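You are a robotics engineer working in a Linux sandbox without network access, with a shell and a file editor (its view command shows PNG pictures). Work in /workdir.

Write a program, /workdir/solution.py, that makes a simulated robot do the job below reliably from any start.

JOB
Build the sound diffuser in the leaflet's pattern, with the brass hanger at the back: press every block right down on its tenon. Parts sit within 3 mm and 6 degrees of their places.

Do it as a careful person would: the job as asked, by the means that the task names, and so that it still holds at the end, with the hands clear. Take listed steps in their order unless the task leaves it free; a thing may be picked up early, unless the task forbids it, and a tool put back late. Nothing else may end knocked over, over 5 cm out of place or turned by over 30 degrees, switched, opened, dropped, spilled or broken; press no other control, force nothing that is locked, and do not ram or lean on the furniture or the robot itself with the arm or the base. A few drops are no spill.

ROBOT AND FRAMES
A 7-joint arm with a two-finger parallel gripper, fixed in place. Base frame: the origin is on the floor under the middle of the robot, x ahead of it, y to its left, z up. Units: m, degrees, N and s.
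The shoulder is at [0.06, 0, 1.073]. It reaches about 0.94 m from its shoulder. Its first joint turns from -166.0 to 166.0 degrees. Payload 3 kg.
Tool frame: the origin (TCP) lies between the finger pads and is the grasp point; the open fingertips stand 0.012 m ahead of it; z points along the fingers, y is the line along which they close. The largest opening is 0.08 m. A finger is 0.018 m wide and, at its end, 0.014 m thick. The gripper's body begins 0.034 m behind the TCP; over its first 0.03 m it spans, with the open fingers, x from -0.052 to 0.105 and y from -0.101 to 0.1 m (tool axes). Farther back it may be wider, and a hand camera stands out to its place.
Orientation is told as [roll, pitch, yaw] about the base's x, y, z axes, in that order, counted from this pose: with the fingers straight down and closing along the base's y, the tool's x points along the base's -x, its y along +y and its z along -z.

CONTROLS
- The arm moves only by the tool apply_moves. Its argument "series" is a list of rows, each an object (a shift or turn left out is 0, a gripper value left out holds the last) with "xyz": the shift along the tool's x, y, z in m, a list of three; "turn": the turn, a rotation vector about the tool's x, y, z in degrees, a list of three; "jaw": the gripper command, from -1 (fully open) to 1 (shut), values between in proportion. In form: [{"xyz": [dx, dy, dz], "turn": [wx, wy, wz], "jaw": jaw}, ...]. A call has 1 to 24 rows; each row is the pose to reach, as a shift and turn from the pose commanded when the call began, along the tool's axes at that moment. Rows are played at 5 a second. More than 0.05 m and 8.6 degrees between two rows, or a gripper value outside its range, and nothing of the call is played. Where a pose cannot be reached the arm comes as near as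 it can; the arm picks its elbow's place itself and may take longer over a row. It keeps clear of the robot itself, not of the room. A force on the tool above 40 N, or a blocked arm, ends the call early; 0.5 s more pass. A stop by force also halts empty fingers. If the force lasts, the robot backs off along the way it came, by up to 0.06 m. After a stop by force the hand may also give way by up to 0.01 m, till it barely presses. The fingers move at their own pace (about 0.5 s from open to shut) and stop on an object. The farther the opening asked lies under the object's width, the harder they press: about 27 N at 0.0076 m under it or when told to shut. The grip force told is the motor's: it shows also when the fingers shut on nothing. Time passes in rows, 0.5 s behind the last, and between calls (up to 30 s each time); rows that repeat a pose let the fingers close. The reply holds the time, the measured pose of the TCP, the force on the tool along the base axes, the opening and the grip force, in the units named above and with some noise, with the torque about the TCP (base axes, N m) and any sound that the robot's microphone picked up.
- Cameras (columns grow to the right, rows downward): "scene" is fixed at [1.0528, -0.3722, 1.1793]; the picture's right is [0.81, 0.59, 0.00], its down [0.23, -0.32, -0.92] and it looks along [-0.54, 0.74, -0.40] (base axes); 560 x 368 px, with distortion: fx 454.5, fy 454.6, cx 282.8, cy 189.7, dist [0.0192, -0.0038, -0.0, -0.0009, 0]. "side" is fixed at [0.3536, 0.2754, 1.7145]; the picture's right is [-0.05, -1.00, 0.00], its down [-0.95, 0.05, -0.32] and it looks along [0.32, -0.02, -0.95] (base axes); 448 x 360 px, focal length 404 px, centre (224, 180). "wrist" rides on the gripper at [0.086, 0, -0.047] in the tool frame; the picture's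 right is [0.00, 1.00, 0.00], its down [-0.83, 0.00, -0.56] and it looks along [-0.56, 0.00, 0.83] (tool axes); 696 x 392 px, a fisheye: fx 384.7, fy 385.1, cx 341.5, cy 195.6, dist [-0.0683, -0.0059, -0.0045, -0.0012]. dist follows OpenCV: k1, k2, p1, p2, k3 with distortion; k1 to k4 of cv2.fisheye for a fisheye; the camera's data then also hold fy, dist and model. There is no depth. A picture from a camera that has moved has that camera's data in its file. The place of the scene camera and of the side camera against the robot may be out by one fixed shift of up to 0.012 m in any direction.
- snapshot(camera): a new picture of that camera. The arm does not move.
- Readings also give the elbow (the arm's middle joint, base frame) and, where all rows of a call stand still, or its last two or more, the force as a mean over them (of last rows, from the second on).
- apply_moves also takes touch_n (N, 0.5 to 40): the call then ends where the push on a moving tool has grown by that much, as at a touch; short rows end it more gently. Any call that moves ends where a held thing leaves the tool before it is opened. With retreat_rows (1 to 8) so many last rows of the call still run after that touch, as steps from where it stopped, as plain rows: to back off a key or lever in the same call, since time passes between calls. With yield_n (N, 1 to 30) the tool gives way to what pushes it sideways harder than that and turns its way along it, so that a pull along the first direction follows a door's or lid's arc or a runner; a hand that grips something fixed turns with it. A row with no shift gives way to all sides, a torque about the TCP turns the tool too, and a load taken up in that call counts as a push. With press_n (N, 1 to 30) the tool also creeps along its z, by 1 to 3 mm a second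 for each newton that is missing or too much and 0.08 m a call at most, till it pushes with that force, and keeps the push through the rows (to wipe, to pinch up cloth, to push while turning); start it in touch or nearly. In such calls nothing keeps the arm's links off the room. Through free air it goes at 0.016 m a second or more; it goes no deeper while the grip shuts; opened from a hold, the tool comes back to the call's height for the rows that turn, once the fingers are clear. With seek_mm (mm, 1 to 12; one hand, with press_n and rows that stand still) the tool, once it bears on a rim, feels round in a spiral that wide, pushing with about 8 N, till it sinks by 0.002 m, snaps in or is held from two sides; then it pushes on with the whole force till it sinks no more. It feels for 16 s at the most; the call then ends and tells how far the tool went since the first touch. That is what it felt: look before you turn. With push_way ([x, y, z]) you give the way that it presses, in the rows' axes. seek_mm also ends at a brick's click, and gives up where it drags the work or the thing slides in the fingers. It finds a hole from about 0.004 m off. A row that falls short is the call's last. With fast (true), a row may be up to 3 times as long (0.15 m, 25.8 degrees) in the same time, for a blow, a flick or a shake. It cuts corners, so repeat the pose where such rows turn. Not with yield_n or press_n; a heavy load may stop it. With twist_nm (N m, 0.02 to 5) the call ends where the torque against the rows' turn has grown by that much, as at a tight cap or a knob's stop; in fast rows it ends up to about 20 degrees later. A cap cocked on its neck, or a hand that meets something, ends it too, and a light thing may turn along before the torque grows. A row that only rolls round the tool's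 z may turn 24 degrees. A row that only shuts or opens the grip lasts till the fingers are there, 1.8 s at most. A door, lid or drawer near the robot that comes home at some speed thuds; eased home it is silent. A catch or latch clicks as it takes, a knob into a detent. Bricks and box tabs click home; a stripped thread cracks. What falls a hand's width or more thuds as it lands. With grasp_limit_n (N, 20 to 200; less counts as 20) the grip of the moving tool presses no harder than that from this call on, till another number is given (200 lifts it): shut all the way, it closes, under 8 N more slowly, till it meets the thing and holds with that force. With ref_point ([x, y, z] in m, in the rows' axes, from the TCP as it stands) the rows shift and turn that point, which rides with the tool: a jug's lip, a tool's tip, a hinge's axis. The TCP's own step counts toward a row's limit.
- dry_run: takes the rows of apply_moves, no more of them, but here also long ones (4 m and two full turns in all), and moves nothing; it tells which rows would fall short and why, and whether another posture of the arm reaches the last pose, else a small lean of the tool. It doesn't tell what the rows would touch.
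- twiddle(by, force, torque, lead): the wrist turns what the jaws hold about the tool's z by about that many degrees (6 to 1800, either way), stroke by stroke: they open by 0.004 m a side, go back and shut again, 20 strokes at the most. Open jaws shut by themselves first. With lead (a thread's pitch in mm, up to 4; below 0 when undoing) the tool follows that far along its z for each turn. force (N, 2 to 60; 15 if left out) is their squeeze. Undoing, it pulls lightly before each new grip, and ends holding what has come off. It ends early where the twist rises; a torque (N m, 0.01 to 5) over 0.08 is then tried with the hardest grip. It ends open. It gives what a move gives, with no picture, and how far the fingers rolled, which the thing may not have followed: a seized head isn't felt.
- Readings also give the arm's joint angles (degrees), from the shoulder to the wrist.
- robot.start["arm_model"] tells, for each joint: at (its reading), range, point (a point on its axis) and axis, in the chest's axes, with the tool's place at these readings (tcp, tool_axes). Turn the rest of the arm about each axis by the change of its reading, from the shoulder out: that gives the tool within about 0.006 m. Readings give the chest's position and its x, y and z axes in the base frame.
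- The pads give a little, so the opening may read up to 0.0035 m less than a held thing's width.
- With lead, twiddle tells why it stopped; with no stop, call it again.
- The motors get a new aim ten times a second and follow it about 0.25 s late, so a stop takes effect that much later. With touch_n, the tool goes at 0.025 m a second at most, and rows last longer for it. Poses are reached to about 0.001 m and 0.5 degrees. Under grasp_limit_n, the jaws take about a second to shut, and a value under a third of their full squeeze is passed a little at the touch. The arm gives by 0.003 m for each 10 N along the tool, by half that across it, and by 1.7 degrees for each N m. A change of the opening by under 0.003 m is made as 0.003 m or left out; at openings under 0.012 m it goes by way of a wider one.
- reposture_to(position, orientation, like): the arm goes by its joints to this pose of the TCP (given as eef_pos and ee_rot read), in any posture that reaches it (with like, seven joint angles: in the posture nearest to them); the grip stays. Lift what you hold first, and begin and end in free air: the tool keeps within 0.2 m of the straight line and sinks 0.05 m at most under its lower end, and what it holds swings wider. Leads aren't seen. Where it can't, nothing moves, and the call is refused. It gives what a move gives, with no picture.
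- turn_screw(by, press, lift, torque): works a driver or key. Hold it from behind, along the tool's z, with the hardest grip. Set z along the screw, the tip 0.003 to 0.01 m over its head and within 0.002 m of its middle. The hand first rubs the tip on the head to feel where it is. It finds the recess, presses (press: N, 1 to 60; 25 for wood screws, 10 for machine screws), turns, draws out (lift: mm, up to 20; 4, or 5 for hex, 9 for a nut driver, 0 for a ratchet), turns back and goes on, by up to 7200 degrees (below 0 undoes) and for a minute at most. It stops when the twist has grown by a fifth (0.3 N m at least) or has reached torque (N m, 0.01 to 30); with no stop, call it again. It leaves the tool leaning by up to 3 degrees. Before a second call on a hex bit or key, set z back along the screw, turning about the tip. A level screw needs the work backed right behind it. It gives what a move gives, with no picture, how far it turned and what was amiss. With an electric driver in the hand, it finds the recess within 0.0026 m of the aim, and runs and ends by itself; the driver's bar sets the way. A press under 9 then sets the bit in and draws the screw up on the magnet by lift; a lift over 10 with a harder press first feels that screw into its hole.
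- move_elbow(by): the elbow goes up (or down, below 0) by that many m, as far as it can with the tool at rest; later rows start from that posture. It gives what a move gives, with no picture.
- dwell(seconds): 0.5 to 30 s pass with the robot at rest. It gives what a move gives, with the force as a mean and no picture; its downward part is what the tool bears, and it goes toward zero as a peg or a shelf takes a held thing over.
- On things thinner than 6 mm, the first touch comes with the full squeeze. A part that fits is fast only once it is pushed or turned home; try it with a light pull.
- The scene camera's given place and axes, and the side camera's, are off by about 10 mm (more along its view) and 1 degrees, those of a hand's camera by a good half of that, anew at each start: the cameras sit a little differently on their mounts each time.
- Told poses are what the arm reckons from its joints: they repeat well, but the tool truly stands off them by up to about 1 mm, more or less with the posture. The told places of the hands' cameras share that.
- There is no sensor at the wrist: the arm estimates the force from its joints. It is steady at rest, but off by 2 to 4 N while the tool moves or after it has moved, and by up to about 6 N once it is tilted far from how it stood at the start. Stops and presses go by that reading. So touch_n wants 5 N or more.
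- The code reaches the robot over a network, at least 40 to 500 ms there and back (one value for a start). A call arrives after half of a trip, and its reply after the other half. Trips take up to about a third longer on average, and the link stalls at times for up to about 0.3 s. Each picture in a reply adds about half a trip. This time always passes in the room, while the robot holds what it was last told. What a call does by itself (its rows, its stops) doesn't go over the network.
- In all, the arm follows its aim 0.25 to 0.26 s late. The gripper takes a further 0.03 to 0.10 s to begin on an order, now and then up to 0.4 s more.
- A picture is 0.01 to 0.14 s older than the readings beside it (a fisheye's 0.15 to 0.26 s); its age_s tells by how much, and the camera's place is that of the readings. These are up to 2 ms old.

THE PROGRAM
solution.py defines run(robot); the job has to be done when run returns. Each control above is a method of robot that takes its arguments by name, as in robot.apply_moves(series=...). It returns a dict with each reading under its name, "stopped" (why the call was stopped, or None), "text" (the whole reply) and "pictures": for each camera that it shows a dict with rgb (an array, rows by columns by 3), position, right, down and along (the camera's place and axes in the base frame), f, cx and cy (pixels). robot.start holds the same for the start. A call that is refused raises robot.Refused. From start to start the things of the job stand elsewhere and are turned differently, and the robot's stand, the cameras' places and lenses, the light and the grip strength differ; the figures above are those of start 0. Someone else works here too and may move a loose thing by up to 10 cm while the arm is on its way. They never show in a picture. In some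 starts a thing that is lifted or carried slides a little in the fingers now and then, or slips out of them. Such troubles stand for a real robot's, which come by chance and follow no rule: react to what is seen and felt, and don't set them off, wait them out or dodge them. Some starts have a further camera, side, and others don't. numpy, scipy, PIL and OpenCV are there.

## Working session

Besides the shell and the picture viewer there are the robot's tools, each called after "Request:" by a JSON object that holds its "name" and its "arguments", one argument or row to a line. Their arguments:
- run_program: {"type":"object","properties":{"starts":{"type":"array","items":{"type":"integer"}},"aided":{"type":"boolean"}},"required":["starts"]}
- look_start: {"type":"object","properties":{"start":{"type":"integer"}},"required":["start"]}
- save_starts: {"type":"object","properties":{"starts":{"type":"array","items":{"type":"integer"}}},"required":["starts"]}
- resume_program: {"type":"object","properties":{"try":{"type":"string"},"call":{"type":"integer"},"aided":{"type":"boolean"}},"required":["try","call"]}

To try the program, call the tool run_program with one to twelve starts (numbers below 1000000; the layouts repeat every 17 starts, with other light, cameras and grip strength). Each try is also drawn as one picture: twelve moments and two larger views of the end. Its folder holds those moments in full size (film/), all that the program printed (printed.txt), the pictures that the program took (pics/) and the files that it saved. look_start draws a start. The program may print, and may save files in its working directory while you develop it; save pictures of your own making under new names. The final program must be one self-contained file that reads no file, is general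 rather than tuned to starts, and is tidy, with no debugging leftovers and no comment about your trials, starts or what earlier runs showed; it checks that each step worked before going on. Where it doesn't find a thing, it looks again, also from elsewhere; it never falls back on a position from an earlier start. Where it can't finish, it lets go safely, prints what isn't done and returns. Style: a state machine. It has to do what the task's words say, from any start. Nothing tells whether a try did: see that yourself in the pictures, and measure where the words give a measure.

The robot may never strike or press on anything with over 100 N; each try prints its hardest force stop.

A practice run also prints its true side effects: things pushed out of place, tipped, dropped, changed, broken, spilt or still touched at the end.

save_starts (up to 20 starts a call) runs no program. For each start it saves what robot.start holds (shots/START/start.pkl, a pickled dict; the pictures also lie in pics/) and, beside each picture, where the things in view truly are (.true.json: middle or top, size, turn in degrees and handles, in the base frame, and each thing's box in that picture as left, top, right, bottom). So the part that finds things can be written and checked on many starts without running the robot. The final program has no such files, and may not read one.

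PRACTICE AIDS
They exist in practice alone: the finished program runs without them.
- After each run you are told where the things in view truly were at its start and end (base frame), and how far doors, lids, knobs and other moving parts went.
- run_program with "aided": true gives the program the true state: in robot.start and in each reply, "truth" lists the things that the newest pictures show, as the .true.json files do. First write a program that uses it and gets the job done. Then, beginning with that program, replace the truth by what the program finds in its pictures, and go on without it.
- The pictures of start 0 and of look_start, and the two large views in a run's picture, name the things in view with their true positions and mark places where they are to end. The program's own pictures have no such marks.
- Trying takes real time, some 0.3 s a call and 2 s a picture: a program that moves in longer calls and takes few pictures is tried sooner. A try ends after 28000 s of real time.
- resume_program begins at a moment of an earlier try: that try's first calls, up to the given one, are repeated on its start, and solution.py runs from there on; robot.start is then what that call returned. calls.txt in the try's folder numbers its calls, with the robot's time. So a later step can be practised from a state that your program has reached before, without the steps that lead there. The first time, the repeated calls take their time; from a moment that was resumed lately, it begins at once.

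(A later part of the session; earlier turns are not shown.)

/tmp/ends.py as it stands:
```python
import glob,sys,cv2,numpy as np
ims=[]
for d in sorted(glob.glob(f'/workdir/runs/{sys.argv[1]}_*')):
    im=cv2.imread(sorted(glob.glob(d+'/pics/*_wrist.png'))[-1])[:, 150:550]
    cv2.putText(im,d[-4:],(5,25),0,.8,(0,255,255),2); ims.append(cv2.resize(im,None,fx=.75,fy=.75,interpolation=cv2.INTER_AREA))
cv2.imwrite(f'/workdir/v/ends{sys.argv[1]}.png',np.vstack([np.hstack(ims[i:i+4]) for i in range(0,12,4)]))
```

View /workdir/v/ends023.png

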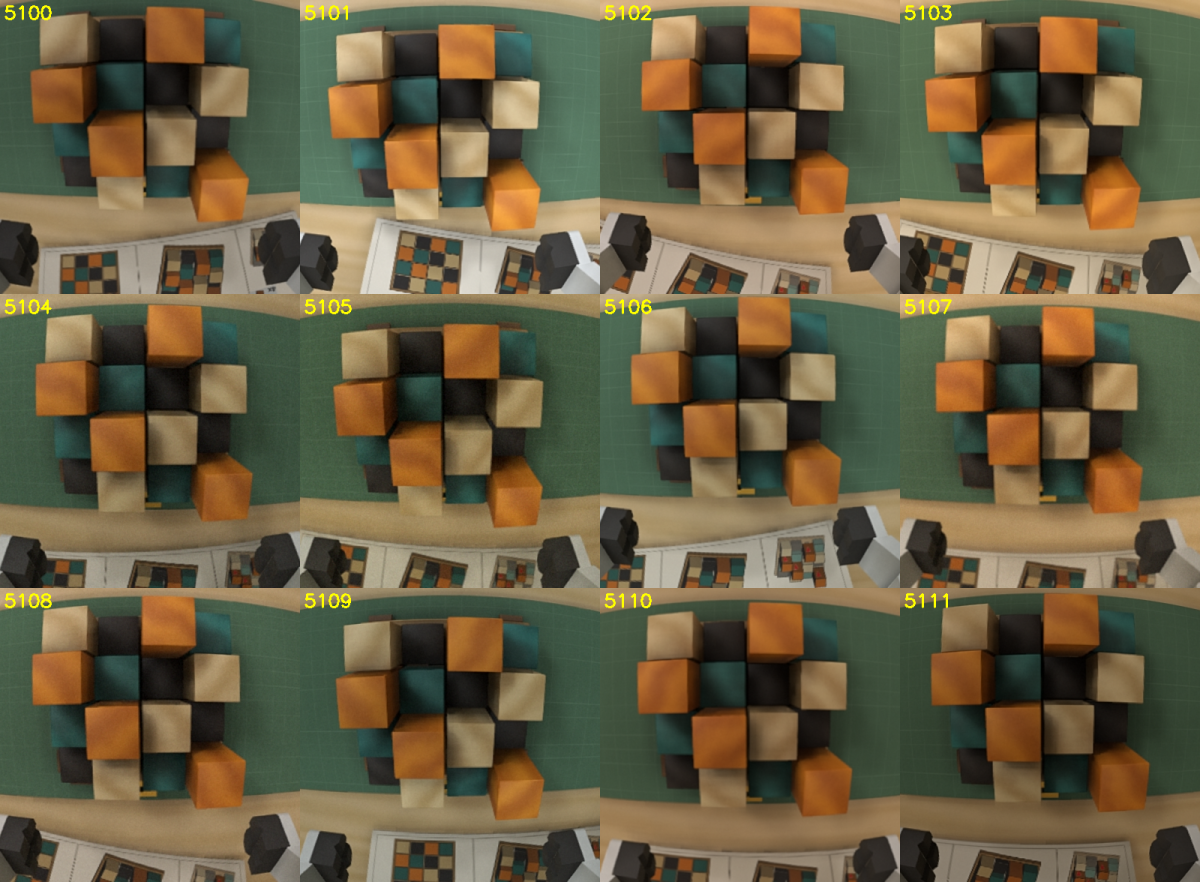

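Request:
{"name": "run_program", "arguments": {
  "starts": [7764,7765,7766,7767,7768,7769,7770,7771,7772,7773,7774,7775]
}}

```text
start 7764: the program ran to its end; ended at 1329 s after 603 calls; force stops 0; side effects: none; picture: runs/024_start7764/film.png
truly, at the start (base frame, m): orange block middle [0.467, 0.487, 0.8], turned -49.0 degrees; teal block middle [0.758, 0.107, 0.77], turned 138.0 degrees; cream block middle [0.409, 0.319, 0.788], turned -48.0 degrees; black block middle [0.701, 0.141, 0.763], turned -43.0 degrees; black block middle [0.754, -0.026, 0.763], turned -47.0 degrees; cream block middle [0.354, 0.374, 0.788], turned -42.0 degrees; orange block middle [0.375, 0.501, 0.77], turned -114.0 degrees; teal block middle [0.757, 0.197, 0.775], turned -41.0 degrees; cream block middle [0.466, 0.375, 0.788], turned -45.0 degrees; black block middle [0.811, 0.03, 0.763], turned -49.0 degrees; teal block middle [0.283, 0.404, 0.77], turned -169.0 degrees; orange block middle [0.699, 0.029, 0.8], turned -48.0 degrees; teal block middle [0.511, 0.426, 0.77], turned -99.0 degrees; orange block middle [0.644, 0.084, 0.8], turned -47.0 degrees; black block middle [0.812, 0.142, 0.763], turned -42.0 degrees; cream block middle [0.411, 0.431, 0.788], turned -46.0 degrees
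truly, at the end (base frame, m): orange block middle [0.618, 0.191, 0.819], turned -45.0 degrees; teal block middle [0.652, 0.225, 0.794], turned -135.0 degrees; cream block middle [0.652, 0.293, 0.806], turned -45.0 degrees; black block middle [0.551, 0.191, 0.781], turned -45.0 degrees; black block middle [0.55, 0.326, 0.781], turned -45.0 degrees; cream block middle [0.584, 0.293, 0.806], turned -135.0 degrees; orange block middle [0.618, 0.259, 0.819], turned -135.0 degrees; teal block middle [0.618, 0.327, 0.794], turned -45.0 degrees; cream block middle [0.516, 0.292, 0.806], turned -45.0 degrees; black block middle [0.55, 0.259, 0.781], turned -136.0 degrees; teal block middle [0.482, 0.258, 0.794], turned 135.0 degrees; orange block middle [0.516, 0.225, 0.819], turned -45.0 degrees; teal block middle [0.584, 0.225, 0.794], turned 45.0 degrees; orange block middle [0.584, 0.361, 0.819], turned -45.0 degrees; black block middle [0.686, 0.259, 0.781], turned -45.0 degrees; cream block middle [0.585, 0.157, 0.806], turned -45.0 degrees
Setback: the block slipped out of the fingers.
The diffuser is built: all 16 blocks are pressed home.

start 7765: the program ran to its end; ended at 1270 s after 609 calls; force stops 2, the hardest at 40 N; side effects: none; picture: runs/024_start7765/film.png
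truly, at the start (base frame, m): orange block middle [0.255, 0.629, 0.8], turned -49.0 degrees; teal block middle [0.544, 0.227, 0.775], turned -44.0 degrees; cream block middle [0.197, 0.46, 0.788], turned -48.0 degrees; black block middle [0.475, 0.284, 0.763], turned -16.0 degrees; black block middle [0.542, 0.115, 0.763], turned -47.0 degrees; cream block middle [0.142, 0.515, 0.788], turned -42.0 degrees; orange block middle [0.154, 0.645, 0.77], turned -161.0 degrees; teal block middle [0.542, 0.359, 0.77], turned -12.0 degrees; cream block middle [0.254, 0.517, 0.788], turned -45.0 degrees; black block middle [0.624, 0.203, 0.763], turned -17.0 degrees; teal block middle [0.087, 0.571, 0.775], turned -44.0 degrees; orange block middle [0.487, 0.17, 0.8], turned -48.0 degrees; teal block middle [0.314, 0.553, 0.77], turned 16.0 degrees; orange block middle [0.432, 0.226, 0.8], turned -47.0 degrees; black block middle [0.6, 0.284, 0.763], turned -42.0 degrees; cream block middle [0.199, 0.572, 0.788], turned -46.0 degrees
truly, at the end (base frame, m): orange block middle [0.372, 0.503, 0.819], turned -45.0 degrees; teal block middle [0.44, 0.367, 0.794], turned -45.0 degrees; cream block middle [0.372, 0.299, 0.806], turned -135.0 degrees; black block middle [0.338, 0.333, 0.781], turned -45.0 degrees; black block middle [0.338, 0.469, 0.781], turned -45.0 degrees; cream block middle [0.372, 0.435, 0.806], turned -45.0 degrees; orange block middle [0.406, 0.401, 0.819], turned -45.0 degrees; teal block middle [0.406, 0.469, 0.794], turned -45.0 degrees; cream block middle [0.304, 0.435, 0.806], turned -45.0 degrees; black block middle [0.474, 0.401, 0.781], turned 46.0 degrees; teal block middle [0.27, 0.401, 0.794], turned 45.0 degrees; orange block middle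 [0.406, 0.333, 0.819], turned -45.0 degrees; teal block middle [0.372, 0.367, 0.794], turned 135.0 degrees; orange block middle [0.304, 0.367, 0.819], turned 45.0 degrees; black block middle [0.338, 0.401, 0.781], turned -45.0 degrees; cream block middle [0.44, 0.435, 0.806], turned 45.0 degrees
Setback: a neighbouring block isn't where it was seen.
Setback: the hand was stopped on its way down to the block.
The diffuser is built: all 16 blocks are pressed home.

start 7766: the program ran to its end; ended at 940 s after 475 calls; force stops 2, the hardest at 40 N; side effects: none; picture: runs/024_start7766/film.png
truly, at the start (base frame, m): orange block middle [0.467, 0.487, 0.8], turned -49.0 degrees; teal block middle [0.756, 0.086, 0.775], turned -44.0 degrees; cream block middle [0.409, 0.319, 0.788], turned -48.0 degrees; black block middle [0.701, 0.141, 0.763], turned -43.0 degrees; black block middle [0.754, -0.026, 0.763], turned -47.0 degrees; cream block middle [0.354, 0.374, 0.788], turned -42.0 degrees; orange block middle [0.356, 0.486, 0.8], turned -46.0 degrees; teal block middle [0.757, 0.197, 0.775], turned -41.0 degrees; cream block middle [0.466, 0.375, 0.788], turned -45.0 degrees; black block middle [0.811, 0.03, 0.763], turned -49.0 degrees; teal block middle [0.299, 0.429, 0.775], turned -44.0 degrees; orange block middle [0.699, 0.029, 0.8], turned -48.0 degrees; teal block middle [0.523, 0.432, 0.775], turned -43.0 degrees; orange block middle [0.644, 0.084, 0.8], turned -47.0 degrees; black block middle [0.812, 0.142, 0.763], turned -42.0 degrees; cream block middle [0.411, 0.431, 0.788], turned -46.0 degrees
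truly, at the end (base frame, m): orange block middle [0.618, 0.258, 0.819], turned -45.0 degrees; teal block middle [0.482, 0.258, 0.794], turned -45.0 degrees; cream block middle [0.652, 0.292, 0.806], turned -45.0 degrees; black block middle [0.55, 0.19, 0.781], turned -45.0 degrees; black block middle [0.55, 0.326, 0.781], turned -45.0 degrees; cream block middle [0.584, 0.292, 0.806], turned -135.0 degrees; orange block middle [0.516, 0.224, 0.819], turned -45.0 degrees; teal block middle [0.618, 0.326, 0.794], turned -45.0 degrees; cream block middle [0.516, 0.292, 0.806], turned -45.0 degrees; black block middle [0.685, 0.258, 0.781], turned -45.0 degrees; teal block middle [0.584, 0.224, 0.794], turned -135.0 degrees; orange block middle [0.618, 0.19, 0.819], turned -45.0 degrees; teal block middle [0.652, 0.224, 0.794], turned 135.0 degrees; orange block middle [0.584, 0.36, 0.819], turned -45.0 degrees; black block middle [0.55, 0.258, 0.781], turned -45.0 degrees; cream block middle [0.584, 0.156, 0.806], turned -45.0 degrees
The diffuser is built: all 16 blocks are pressed home.

start 7767: the program ran to its end; ended at 1111 s after 523 calls; force stops 0; side effects: none; picture: runs/024_start7767/film.png
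truly, at the start (base frame, m): orange block middle [0.432, 0.523, 0.8], turned -49.0 degrees; teal block middle [0.721, 0.121, 0.775], turned -44.0 degrees; cream block middle [0.374, 0.354, 0.788], turned -48.0 degrees; black block middle [0.665, 0.176, 0.763], turned -43.0 degrees; black block middle [0.719, 0.009, 0.763], turned -47.0 degrees; cream block middle [0.319, 0.409, 0.788], turned -42.0 degrees; orange block middle [0.32, 0.521, 0.8], turned -46.0 degrees; teal block middle [0.722, 0.233, 0.775], turned -41.0 degrees; cream block middle [0.431, 0.411, 0.788], turned -45.0 degrees; black block middle [0.776, 0.066, 0.763], turned -49.0 degrees; teal block middle [0.234, 0.435, 0.77], turned -93.0 degrees; orange block middle [0.664, 0.064, 0.8], turned -48.0 degrees; teal block middle [0.487, 0.467, 0.775], turned -43.0 degrees; orange block middle [0.609, 0.119, 0.8], turned -47.0 degrees; black block middle [0.777, 0.177, 0.763], turned -42.0 degrees; cream block middle [0.375, 0.466, 0.788], turned -46.0 degrees
truly, at the end (base frame, m): orange block middle [0.48, 0.26, 0.819], turned -45.0 degrees; teal block middle [0.446, 0.294, 0.794], turned -45.0 degrees; cream block middle [0.548, 0.328, 0.806], turned -45.0 degrees; black block middle [0.514, 0.226, 0.781], turned -45.0 degrees; black block middle [0.514, 0.362, 0.781], turned -44.0 degrees; cream block middle [0.48, 0.328, 0.806], turned -135.0 degrees; orange block middle [0.582, 0.226, 0.819], turned -45.0 degrees; teal block middle [0.582, 0.362, 0.794], turned -45.0 degrees; cream block middle [0.548, 0.192, 0.806], turned -45.0 degrees; black block middle [0.65, 0.294, 0.781], turned -45.0 degrees; teal block middle [0.548, 0.26, 0.794], turned 45.0 degrees; orange block middle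 [0.548, 0.396, 0.819], turned -45.0 degrees; teal block middle [0.616, 0.26, 0.794], turned 135.0 degrees; orange block middle [0.582, 0.294, 0.819], turned -44.0 degrees; black block middle [0.514, 0.294, 0.781], turned -45.0 degrees; cream block middle [0.616, 0.328, 0.806], turned -45.0 degrees
Setback: the block slipped out of the fingers.
The diffuser is built: all 16 blocks are pressed home.

start 7768: the program ran to its end; ended at 1115 s after 522 calls; force stops 0; side effects: none; picture: runs/024_start7768/film.png
truly, at the start (base frame, m): orange block middle [0.397, 0.558, 0.8], turned -49.0 degrees; teal block middle [0.685, 0.156, 0.775], turned -44.0 degrees; cream block middle [0.339, 0.39, 0.788], turned -48.0 degrees; black block middle [0.63, 0.211, 0.763], turned -43.0 degrees; black block middle [0.684, 0.045, 0.763], turned -47.0 degrees; cream block middle [0.284, 0.445, 0.788], turned -42.0 degrees; orange block middle [0.285, 0.556, 0.8], turned -46.0 degrees; teal block middle [0.687, 0.268, 0.775], turned -41.0 degrees; cream block middle [0.395, 0.446, 0.788], turned -45.0 degrees; black block middle [0.74, 0.101, 0.763], turned -49.0 degrees; teal block middle [0.217, 0.487, 0.77], turned 107.0 degrees; orange block middle [0.629, 0.1, 0.8], turned -48.0 degrees; teal block middle [0.452, 0.503, 0.775], turned -43.0 degrees; orange block middle [0.573, 0.155, 0.8], turned -47.0 degrees; black block middle [0.749, 0.218, 0.763], turned 173.0 degrees; cream block middle [0.34, 0.501, 0.788], turned -46.0 degrees
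truly, at the end (base frame, m): orange block middle [0.547, 0.261, 0.819], turned 45.0 degrees; teal block middle [0.411, 0.328, 0.794], turned -45.0 degrees; cream block middle [0.513, 0.362, 0.806], turned -45.0 degrees; black block middle [0.479, 0.261, 0.781], turned -135.0 degrees; black block middle [0.479, 0.396, 0.781], turned -45.0 degrees; cream block middle [0.445, 0.362, 0.806], turned -135.0 degrees; orange block middle [0.445, 0.294, 0.819], turned -45.0 degrees; teal block middle [0.547, 0.396, 0.794], turned -45.0 degrees; cream block middle [0.513, 0.227, 0.806], turned -45.0 degrees; black block middle [0.615, 0.329, 0.781], turned -45.0 degrees; teal block middle [0.513, 0.294, 0.794], turned 45.0 degrees; orange block middle [0.513, 0.43, 0.819], turned -45.0 degrees; teal block middle [0.581, 0.295, 0.794], turned 135.0 degrees; orange block middle [0.547, 0.328, 0.819], turned -44.0 degrees; black block middle [0.479, 0.328, 0.781], turned 135.0 degrees; cream block middle [0.581, 0.362, 0.806], turned -45.0 degrees
Setback: the block slipped out of the fingers.
The diffuser is built: all 16 blocks are pressed home.

start 7769: the program ran to its end; ended at 1271 s after 538 calls; force stops 0; side effects: none; picture: runs/024_start7769/film.png
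truly, at the start (base frame, m): orange block middle [0.538, 0.558, 0.8], turned -49.0 degrees; teal block middle [0.827, 0.156, 0.775], turned -44.0 degrees; cream block middle [0.48, 0.39, 0.788], turned -48.0 degrees; black block middle [0.771, 0.211, 0.763], turned -43.0 degrees; black block middle [0.825, 0.045, 0.763], turned -47.0 degrees; cream block middle [0.425, 0.445, 0.788], turned -42.0 degrees; orange block middle [0.426, 0.556, 0.8], turned -46.0 degrees; teal block middle [0.828, 0.268, 0.775], turned -41.0 degrees; cream block middle [0.537, 0.446, 0.788], turned -45.0 degrees; black block middle [0.882, 0.101, 0.763], turned -49.0 degrees; teal block middle [0.37, 0.5, 0.775], turned -44.0 degrees; orange block middle [0.77, 0.1, 0.8], turned -48.0 degrees; teal block middle [0.593, 0.503, 0.775], turned -43.0 degrees; orange block middle [0.715, 0.155, 0.8], turned -47.0 degrees; black block middle [0.883, 0.213, 0.763], turned -42.0 degrees; cream block middle [0.482, 0.501, 0.788], turned -46.0 degrees
truly, at the end (base frame, m): orange block middle [0.688, 0.261, 0.819], turned -45.0 degrees; teal block middle [0.688, 0.397, 0.794], turned -45.0 degrees; cream block middle [0.586, 0.363, 0.806], turned -135.0 degrees; black block middle [0.62, 0.397, 0.781], turned -45.0 degrees; black block middle [0.62, 0.329, 0.781], turned -45.0 degrees; cream block middle [0.655, 0.227, 0.806], turned -135.0 degrees; orange block middle [0.654, 0.431, 0.819], turned -45.0 degrees; teal block middle [0.553, 0.329, 0.794], turned -135.0 degrees; cream block middle [0.722, 0.363, 0.806], turned -45.0 degrees; black block middle [0.621, 0.261, 0.781], turned -45.0 degrees; teal block middle [0.654, 0.295, 0.794], turned -135.0 degrees; orange block middle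 [0.587, 0.295, 0.819], turned -45.0 degrees; teal block middle [0.722, 0.295, 0.794], turned 135.0 degrees; orange block middle [0.688, 0.329, 0.819], turned -44.0 degrees; black block middle [0.756, 0.329, 0.781], turned -45.0 degrees; cream block middle [0.654, 0.363, 0.806], turned -44.0 degrees
The diffuser is built: all 16 blocks are pressed home.

start 7770: the program ran to its end; ended at 1567 s after 736 calls; force stops 0; side effects: none; picture: runs/024_start7770/film.png
truly, at the start (base frame, m): orange block middle [0.494, 0.591, 0.77], turned 115.0 degrees; teal block middle [0.791, 0.192, 0.775], turned -44.0 degrees; cream block middle [0.445, 0.425, 0.788], turned -48.0 degrees; black block middle [0.736, 0.247, 0.763], turned -43.0 degrees; black block middle [0.764, 0.06, 0.763], turned 22.0 degrees; cream block middle [0.39, 0.48, 0.788], turned -42.0 degrees; orange block middle [0.391, 0.592, 0.8], turned -46.0 degrees; teal block middle [0.793, 0.303, 0.775], turned -41.0 degrees; cream block middle [0.501, 0.482, 0.788], turned -45.0 degrees; black block middle [0.846, 0.136, 0.763], turned -49.0 degrees; teal block middle [0.319, 0.51, 0.77], turned -129.0 degrees; orange block middle [0.735, 0.135, 0.8], turned -48.0 degrees; teal block middle [0.558, 0.538, 0.775], turned -43.0 degrees; orange block middle [0.68, 0.19, 0.8], turned -47.0 degrees; black block middle [0.848, 0.248, 0.763], turned -42.0 degrees; cream block middle [0.446, 0.523, 0.77], turned 94.0 degrees
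truly, at the end (base frame, m): orange block middle [0.654, 0.364, 0.819], turned -135.0 degrees; teal block middle [0.518, 0.365, 0.794], turned -135.0 degrees; cream block middle [0.552, 0.399, 0.806], turned -135.0 degrees; black block middle [0.586, 0.432, 0.781], turned -45.0 degrees; black block middle [0.586, 0.365, 0.781], turned -45.0 degrees; cream block middle [0.688, 0.398, 0.806], turned -135.0 degrees; orange block middle [0.552, 0.331, 0.819], turned -45.0 degrees; teal block middle [0.654, 0.432, 0.794], turned -45.0 degrees; cream block middle [0.62, 0.263, 0.806], turned -45.0 degrees; black block middle [0.722, 0.364, 0.781], turned -135.0 degrees; teal block middle [0.62, 0.331, 0.794], turned -45.0 degrees; orange block middle [0.62, 0.466, 0.819], turned -45.0 degrees; teal block middle [0.688, 0.33, 0.794], turned -45.0 degrees; orange block middle [0.654, 0.296, 0.819], turned -46.0 degrees; black block middle [0.586, 0.297, 0.781], turned -45.0 degrees; cream block middle [0.62, 0.398, 0.806], turned -136.0 degrees
Setback: the block slipped out of the fingers.
Setback: the block slipped out of the fingers.
Setback: the block slipped out of the fingers.
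Setback: the block slipped out of the fingers.
Setback: the block slipped out of the fingers.
The diffuser is built: all 16 blocks are pressed home.

start 7771: the program ran to its end; ended at 1356 s after 661 calls; force stops 1, the hardest at 40 N; side effects: none; picture: runs/024_start7771/film.png
truly, at the start (base frame, m): orange block middle [0.479, 0.585, 0.77], turned -33.0 degrees; teal block middle [0.756, 0.156, 0.775], turned -44.0 degrees; cream block middle [0.409, 0.39, 0.788], turned -48.0 degrees; black block middle [0.684, 0.213, 0.763], turned -60.0 degrees; black block middle [0.754, 0.045, 0.763], turned -47.0 degrees; cream block middle [0.354, 0.445, 0.788], turned -42.0 degrees; orange block middle [0.36, 0.572, 0.77], turned 25.0 degrees; teal block middle [0.757, 0.268, 0.775], turned -41.0 degrees; cream block middle [0.466, 0.446, 0.788], turned -45.0 degrees; black block middle [0.82, 0.109, 0.763], turned -87.0 degrees; teal block middle [0.282, 0.474, 0.77], turned 68.0 degrees; orange block middle [0.699, 0.1, 0.8], turned -48.0 degrees; teal block middle [0.513, 0.493, 0.77], turned -148.0 degrees; orange block middle [0.644, 0.155, 0.8], turned -47.0 degrees; black block middle [0.812, 0.213, 0.763], turned -42.0 degrees; cream block middle [0.41, 0.482, 0.77], turned 54.0 degrees
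truly, at the end (base frame, m): orange block middle [0.618, 0.329, 0.819], turned -45.0 degrees; teal block middle [0.482, 0.329, 0.794], turned 45.0 degrees; cream block middle [0.652, 0.362, 0.806], turned -45.0 degrees; black block middle [0.55, 0.261, 0.781], turned -45.0 degrees; black block middle [0.551, 0.397, 0.781], turned -45.0 degrees; cream block middle [0.584, 0.227, 0.806], turned -45.0 degrees; orange block middle [0.618, 0.261, 0.819], turned -135.0 degrees; teal block middle [0.618, 0.397, 0.794], turned -135.0 degrees; cream block middle [0.517, 0.363, 0.806], turned -45.0 degrees; black block middle [0.686, 0.328, 0.781], turned -135.0 degrees; teal block middle [0.584, 0.295, 0.794], turned -45.0 degrees; orange block middle [0.516, 0.295, 0.819], turned -45.0 degrees; teal block middle [0.652, 0.295, 0.794], turned -45.0 degrees; orange block middle [0.585, 0.431, 0.819], turned -45.0 degrees; black block middle [0.55, 0.329, 0.781], turned -46.0 degrees; cream block middle [0.584, 0.363, 0.806], turned -135.0 degrees
Setback: the fingers didn't shut on the block.
The diffuser is built: all 16 blocks are pressed home.

start 7772: the program ran to its end; ended at 1438 s after 656 calls; force stops 1, the hardest at 40 N; side effects: none; picture: runs/024_start7772/film.png
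truly, at the start (base frame, m): orange block middle [0.538, 0.487, 0.8], turned -49.0 degrees; teal block middle [0.827, 0.086, 0.775], turned -44.0 degrees; cream block middle [0.48, 0.319, 0.788], turned -48.0 degrees; black block middle [0.771, 0.141, 0.763], turned -43.0 degrees; black block middle [0.815, -0.032, 0.763], turned 87.0 degrees; cream block middle [0.425, 0.374, 0.788], turned -42.0 degrees; orange block middle [0.416, 0.493, 0.77], turned 137.0 degrees; teal block middle [0.828, 0.197, 0.775], turned -41.0 degrees; cream block middle [0.537, 0.375, 0.788], turned -45.0 degrees; black block middle [0.89, 0.046, 0.763], turned -53.0 degrees; teal block middle [0.35, 0.398, 0.77], turned -36.0 degrees; orange block middle [0.77, 0.029, 0.8], turned -48.0 degrees; teal block middle [0.593, 0.432, 0.775], turned -43.0 degrees; orange block middle [0.715, 0.084, 0.8], turned -47.0 degrees; black block middle [0.883, 0.142, 0.763], turned -42.0 degrees; cream block middle [0.482, 0.431, 0.788], turned -46.0 degrees
truly, at the end (base frame, m): orange block middle [0.587, 0.224, 0.819], turned -45.0 degrees; teal block middle [0.723, 0.224, 0.794], turned -45.0 degrees; cream block middle [0.587, 0.291, 0.806], turned -45.0 degrees; black block middle [0.621, 0.326, 0.781], turned -44.0 degrees; black block middle [0.621, 0.258, 0.781], turned 45.0 degrees; cream block middle [0.655, 0.156, 0.806], turned -45.0 degrees; orange block middle [0.689, 0.258, 0.819], turned -135.0 degrees; teal block middle [0.689, 0.326, 0.794], turned -135.0 degrees; cream block middle [0.723, 0.292, 0.806], turned -44.0 degrees; black block middle [0.621, 0.19, 0.781], turned -45.0 degrees; teal block middle [0.655, 0.224, 0.794], turned 45.0 degrees; orange block middle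 [0.654, 0.36, 0.819], turned -135.0 degrees; teal block middle [0.553, 0.257, 0.794], turned -135.0 degrees; orange block middle [0.689, 0.19, 0.819], turned -45.0 degrees; black block middle [0.757, 0.258, 0.781], turned 45.0 degrees; cream block middle [0.655, 0.292, 0.806], turned 45.0 degrees
Setback: the block was stopped above its tenon.
Setback: the hand was stopped on its way down to the block.
Setback: the block isn't where it was seen.
The diffuser is built: all 16 blocks are pressed home.

start 7773: the program ran to its end; ended at 1199 s after 571 calls; force stops 1, the hardest at 40 N; side effects: none; picture: runs/024_start7773/film.png
truly, at the start (base frame, m): orange block middle [0.361, 0.523, 0.8], turned -49.0 degrees; teal block middle [0.65, 0.121, 0.775], turned -44.0 degrees; cream block middle [0.303, 0.354, 0.788], turned -48.0 degrees; black block middle [0.612, 0.182, 0.763], turned 142.0 degrees; black block middle [0.648, 0.009, 0.763], turned -47.0 degrees; cream block middle [0.248, 0.409, 0.788], turned -42.0 degrees; orange block middle [0.25, 0.521, 0.8], turned -46.0 degrees; teal block middle [0.651, 0.233, 0.775], turned -41.0 degrees; cream block middle [0.36, 0.411, 0.788], turned -45.0 degrees; black block middle [0.705, 0.066, 0.763], turned -49.0 degrees; teal block middle [0.182, 0.443, 0.77], turned -69.0 degrees; orange block middle [0.593, 0.064, 0.8], turned -48.0 degrees; teal block middle [0.462, 0.485, 0.77], turned 99.0 degrees; orange block middle [0.538, 0.119, 0.8], turned -47.0 degrees; black block middle [0.706, 0.177, 0.763], turned -42.0 degrees; cream block middle [0.296, 0.455, 0.77], turned 129.0 degrees
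truly, at the end (base frame, m): orange block middle [0.478, 0.396, 0.819], turned -45.0 degrees; teal block middle [0.512, 0.361, 0.794], turned -45.0 degrees; cream block middle [0.41, 0.328, 0.806], turned -45.0 degrees; black block middle [0.444, 0.226, 0.781], turned 135.0 degrees; black block middle [0.444, 0.362, 0.781], turned -45.0 degrees; cream block middle [0.546, 0.327, 0.806], turned -45.0 degrees; orange block middle [0.41, 0.26, 0.819], turned -45.0 degrees; teal block middle [0.376, 0.294, 0.794], turned -45.0 degrees; cream block middle [0.478, 0.192, 0.806], turned -45.0 degrees; black block middle [0.58, 0.293, 0.781], turned -45.0 degrees; teal block middle [0.546, 0.26, 0.794], turned -45.0 degrees; orange block middle [0.512, 0.294, 0.819], turned -45.0 degrees; teal block middle [0.478, 0.26, 0.794], turned -45.0 degrees; orange block middle [0.512, 0.226, 0.819], turned -45.0 degrees; black block middle [0.444, 0.294, 0.781], turned -46.0 degrees; cream block middle [0.478, 0.328, 0.806], turned -135.0 degrees
The diffuser is built: all 16 blocks are pressed home.

start 7774: the program ran to its end; ended at 1232 s after 634 calls; force stops 0; side effects: none; picture: runs/024_start7774/film.png
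truly, at the start (base frame, m): orange block middle [0.503, 0.593, 0.8], turned -49.0 degrees; teal block middle [0.779, 0.201, 0.77], turned -41.0 degrees; cream block middle [0.445, 0.425, 0.788], turned -48.0 degrees; black block middle [0.733, 0.268, 0.763], turned -75.0 degrees; black block middle [0.79, 0.08, 0.763], turned -47.0 degrees; cream block middle [0.39, 0.48, 0.788], turned -42.0 degrees; orange block middle [0.391, 0.592, 0.8], turned -46.0 degrees; teal block middle [0.822, 0.35, 0.77], turned 55.0 degrees; cream block middle [0.501, 0.482, 0.788], turned -45.0 degrees; black block middle [0.846, 0.136, 0.763], turned -49.0 degrees; teal block middle [0.334, 0.535, 0.775], turned -44.0 degrees; orange block middle [0.735, 0.135, 0.8], turned -48.0 degrees; teal block middle [0.583, 0.549, 0.77], turned -155.0 degrees; orange block middle [0.68, 0.19, 0.8], turned -47.0 degrees; black block middle [0.848, 0.231, 0.763], turned 34.0 degrees; cream block middle [0.446, 0.537, 0.788], turned -46.0 degrees
truly, at the end (base frame, m): orange block middle [0.552, 0.331, 0.819], turned -45.0 degrees; teal block middle [0.518, 0.365, 0.794], turned 45.0 degrees; cream block middle [0.552, 0.399, 0.806], turned -45.0 degrees; black block middle [0.586, 0.297, 0.781], turned -45.0 degrees; black block middle [0.586, 0.365, 0.781], turned -135.0 degrees; cream block middle [0.62, 0.263, 0.806], turned -45.0 degrees; orange block middle [0.62, 0.467, 0.819], turned -45.0 degrees; teal block middle [0.688, 0.331, 0.794], turned -135.0 degrees; cream block middle [0.688, 0.399, 0.806], turned -45.0 degrees; black block middle [0.586, 0.433, 0.781], turned 135.0 degrees; teal block middle [0.654, 0.433, 0.794], turned -45.0 degrees; orange block middle [0.654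, 0.297, 0.819], turned -135.0 degrees; teal block middle [0.62, 0.331, 0.794], turned -45.0 degrees; orange block middle [0.654, 0.365, 0.819], turned -45.0 degrees; black block middle [0.722, 0.365, 0.781], turned 45.0 degrees; cream block middle [0.62, 0.399, 0.806], turned 45.0 degrees
Setback: the block slipped out of the fingers.
Setback: the block slipped out of the fingers.
The diffuser is built: all 16 blocks are pressed home.

start 7775: the program ran to its end; ended at 1162 s after 545 calls; force stops 1, the hardest at 40 N; side effects: none; picture: runs/024_start7775/film.png
truly, at the start (base frame, m): orange block middle [0.467, 0.487, 0.8], turned -49.0 degrees; teal block middle [0.756, 0.086, 0.775], turned -44.0 degrees; cream block middle [0.409, 0.319, 0.788], turned -48.0 degrees; black block middle [0.701, 0.141, 0.763], turned -43.0 degrees; black block middle [0.754, -0.026, 0.763], turned -47.0 degrees; cream block middle [0.354, 0.374, 0.788], turned -42.0 degrees; orange block middle [0.356, 0.486, 0.8], turned -46.0 degrees; teal block middle [0.756, 0.224, 0.77], turned -1.0 degrees; cream block middle [0.466, 0.375, 0.788], turned -45.0 degrees; black block middle [0.811, 0.03, 0.763], turned -49.0 degrees; teal block middle [0.299, 0.429, 0.775], turned -44.0 degrees; orange block middle [0.699, 0.029, 0.8], turned -48.0 degrees; teal block middle [0.523, 0.432, 0.775], turned -43.0 degrees; orange block middle [0.644, 0.084, 0.8], turned -47.0 degrees; black block middle [0.812, 0.142, 0.763], turned -42.0 degrees; cream block middle [0.402, 0.425, 0.77], turned 30.0 degrees
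truly, at the end (base frame, m): orange block middle [0.619, 0.19, 0.819], turned -45.0 degrees; teal block middle [0.483, 0.258, 0.794], turned -45.0 degrees; cream block middle [0.652, 0.292, 0.806], turned -45.0 degrees; black block middle [0.551, 0.326, 0.781], turned 135.0 degrees; black block middle [0.551, 0.19, 0.781], turned -45.0 degrees; cream block middle [0.585, 0.156, 0.806], turned -45.0 degrees; orange block middle [0.585, 0.36, 0.819], turned -45.0 degrees; teal block middle [0.585, 0.224, 0.794], turned -135.0 degrees; cream block middle [0.517, 0.292, 0.806], turned -45.0 degrees; black block middle [0.686, 0.258, 0.781], turned -45.0 degrees; teal block middle [0.653, 0.224, 0.794], turned -134.0 degrees; orange block middle [0.619, 0.258, 0.819], turned -45.0 degrees; teal block middle [0.619, 0.326, 0.794], turned -45.0 degrees; orange block middle [0.517, 0.224, 0.819], turned -45.0 degrees; black block middle [0.551, 0.258, 0.781], turned -45.0 degrees; cream block middle [0.585, 0.292, 0.806], turned -135.0 degrees
Setback: the fingers didn't shut on the block.
The diffuser is built: all 16 blocks are pressed home.
```

```bash
cd /workdir; cp p[0-9].py solution.py bak4/; python /tmp/ends.py 024; cmp solution.py runs/024_start7775/solution.py && echo same; cat runs/024_*/printed.txt | sort | uniq -c; grep -n "print(\|open(\|pickle\|truth\|#" solution.py | grep -v "# -----" | cut -c1-170
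```

```text
same
      1 Setback: a neighbouring block isn't where it was seen.
      1 Setback: the block isn't where it was seen.
     10 Setback: the block slipped out of the fingers.
      1 Setback: the block was stopped above its tenon.
      2 Setback: the fingers didn't shut on the block.
      2 Setback: the hand was stopped on its way down to the block.
     12 The diffuser is built: all 16 blocks are pressed home.
18:# The kit. The colours stand in the order of the leaflet's steps.
26:WORK_AREA = ((-0.52, 0.54), (-0.25, 0.28))  # to the right of and behind the base's middle
29:# Redness, blueness and lightness against the base's wood, and their spreads. All bare wood is "cream".
37:# The hand, in the tool frame.
43:CAMERA_HOUSING = np.array([(0.093, 0.0, -0.0675), (0.0135, 0.015, 0.0125)])  # its middle and half sizes
58:# Geometry
251:# The arm
257:    # What is kept off the joints' lower and upper limits at the places of work, for the ways there.
358:    DRIFT_GAIN = 0.25  # how far each reading draws the reckoned pose towards it
414:# Pictures, and fitting boxes to them
653:# The base. Its frame lies in the middle of its top: u to the right, v towards the hanger.
780:# The blocks
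1037:# The leaflet and the bench
1157:# Planning
1160:GRIP_DEPTHS = (0.025, 0.018, 0.009)  # of the TCP under the block's top
1161:FINGERTIP_DEPTH, LAST_RESORT = -0.002, 3.0  # the grip for a block between other things, and its cost
1166:    MOUNT = auto()    # onto a tenon
1167:    PREPARE = auto()  # to where, or into the pose in which, it can be taken on from
1168:    PARK = auto()     # out of the hand's way
1169:    SHOVE = auto()    # along the ground, to where it can be taken up
1176:    grip: Pose              # the tool in the block's frame
1177:    width: float            # between the pads
1178:    aim: np.ndarray         # in the tool frame: the direction that is to point up at the end, or the shove
1181:    keep_clear: tuple = ()  # boxes that the block must not be put into
1182:    path: tuple = ()        # boxes that a shove passes through
1240:    RISE = 0.15        # how far the way up from a place of work has to be free
1252:        self.chance = np.random.default_rng(0)  # varies the grip on a block that gave trouble
1254:    # What stands where
1311:    # Where the hand can go
1345:            core = move.block.grown(-0.008)  # whatever is over it rests on the block
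1512:    # What to do next
1572:# The state machine
1575:# Views of the work: the spot to the right of and behind the base's middle, the camera's heading
1576:# against the way to the back, its slant off the vertical, and its distance.
1580:# The tries at pressing a block home: the force, and the spot's distance from the middle of the top.
1613:        self.move = None       # the move under way
1614:        self.held = None       # its block, in the tool frame, while it is in the hand
1615:        self.target = None     # where that block is to go
1617:        self.doubts = []       # places where things weren't as expected
1632:    # Helpers
1641:        print(f"Setback: {'the block slipped out of the fingers' if lost else what}.")
1732:    # States
1963:        print("The diffuser is built: all 16 blocks are pressed home.")
1970:        print(f"Stopped, as {self.reason}. Not mounted: {'; '.join(free) if free else 'all blocks'}.")
```

View /workdir/v/ends024.png

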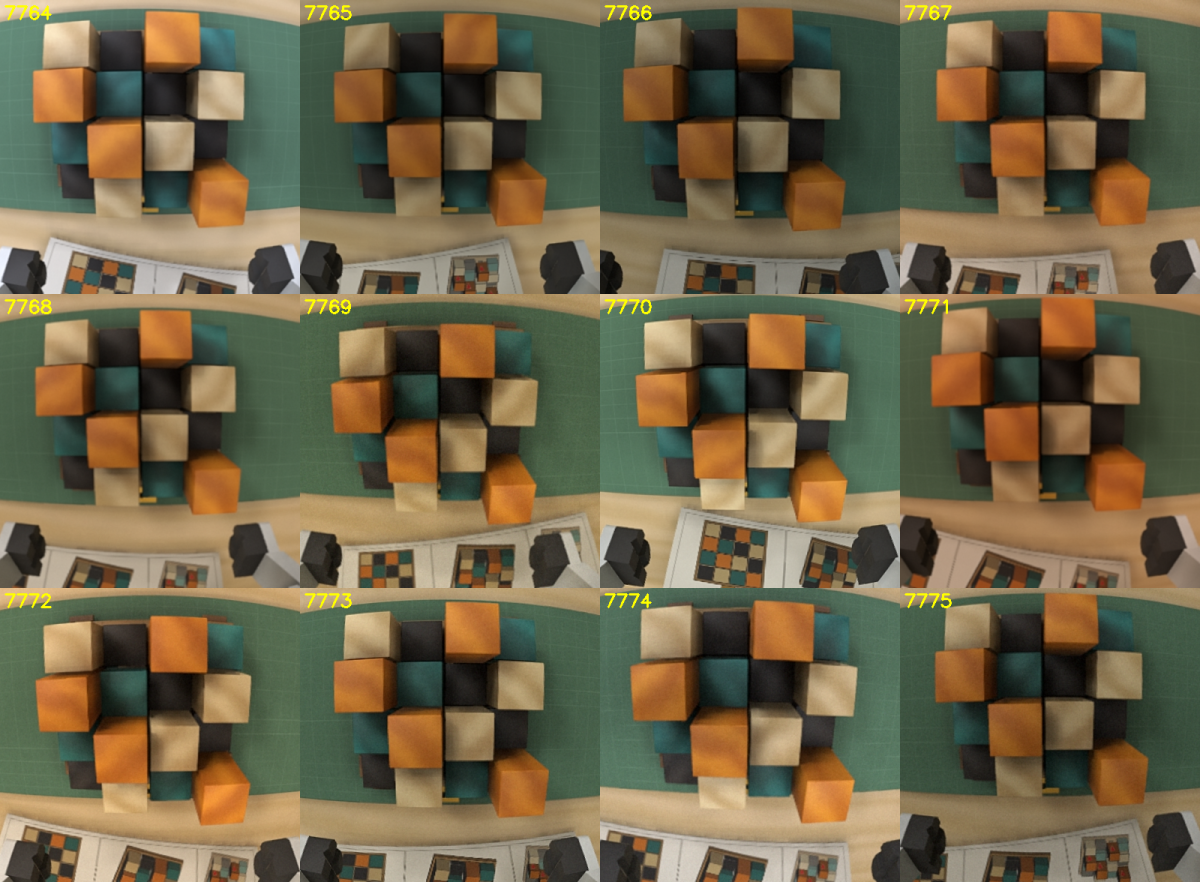

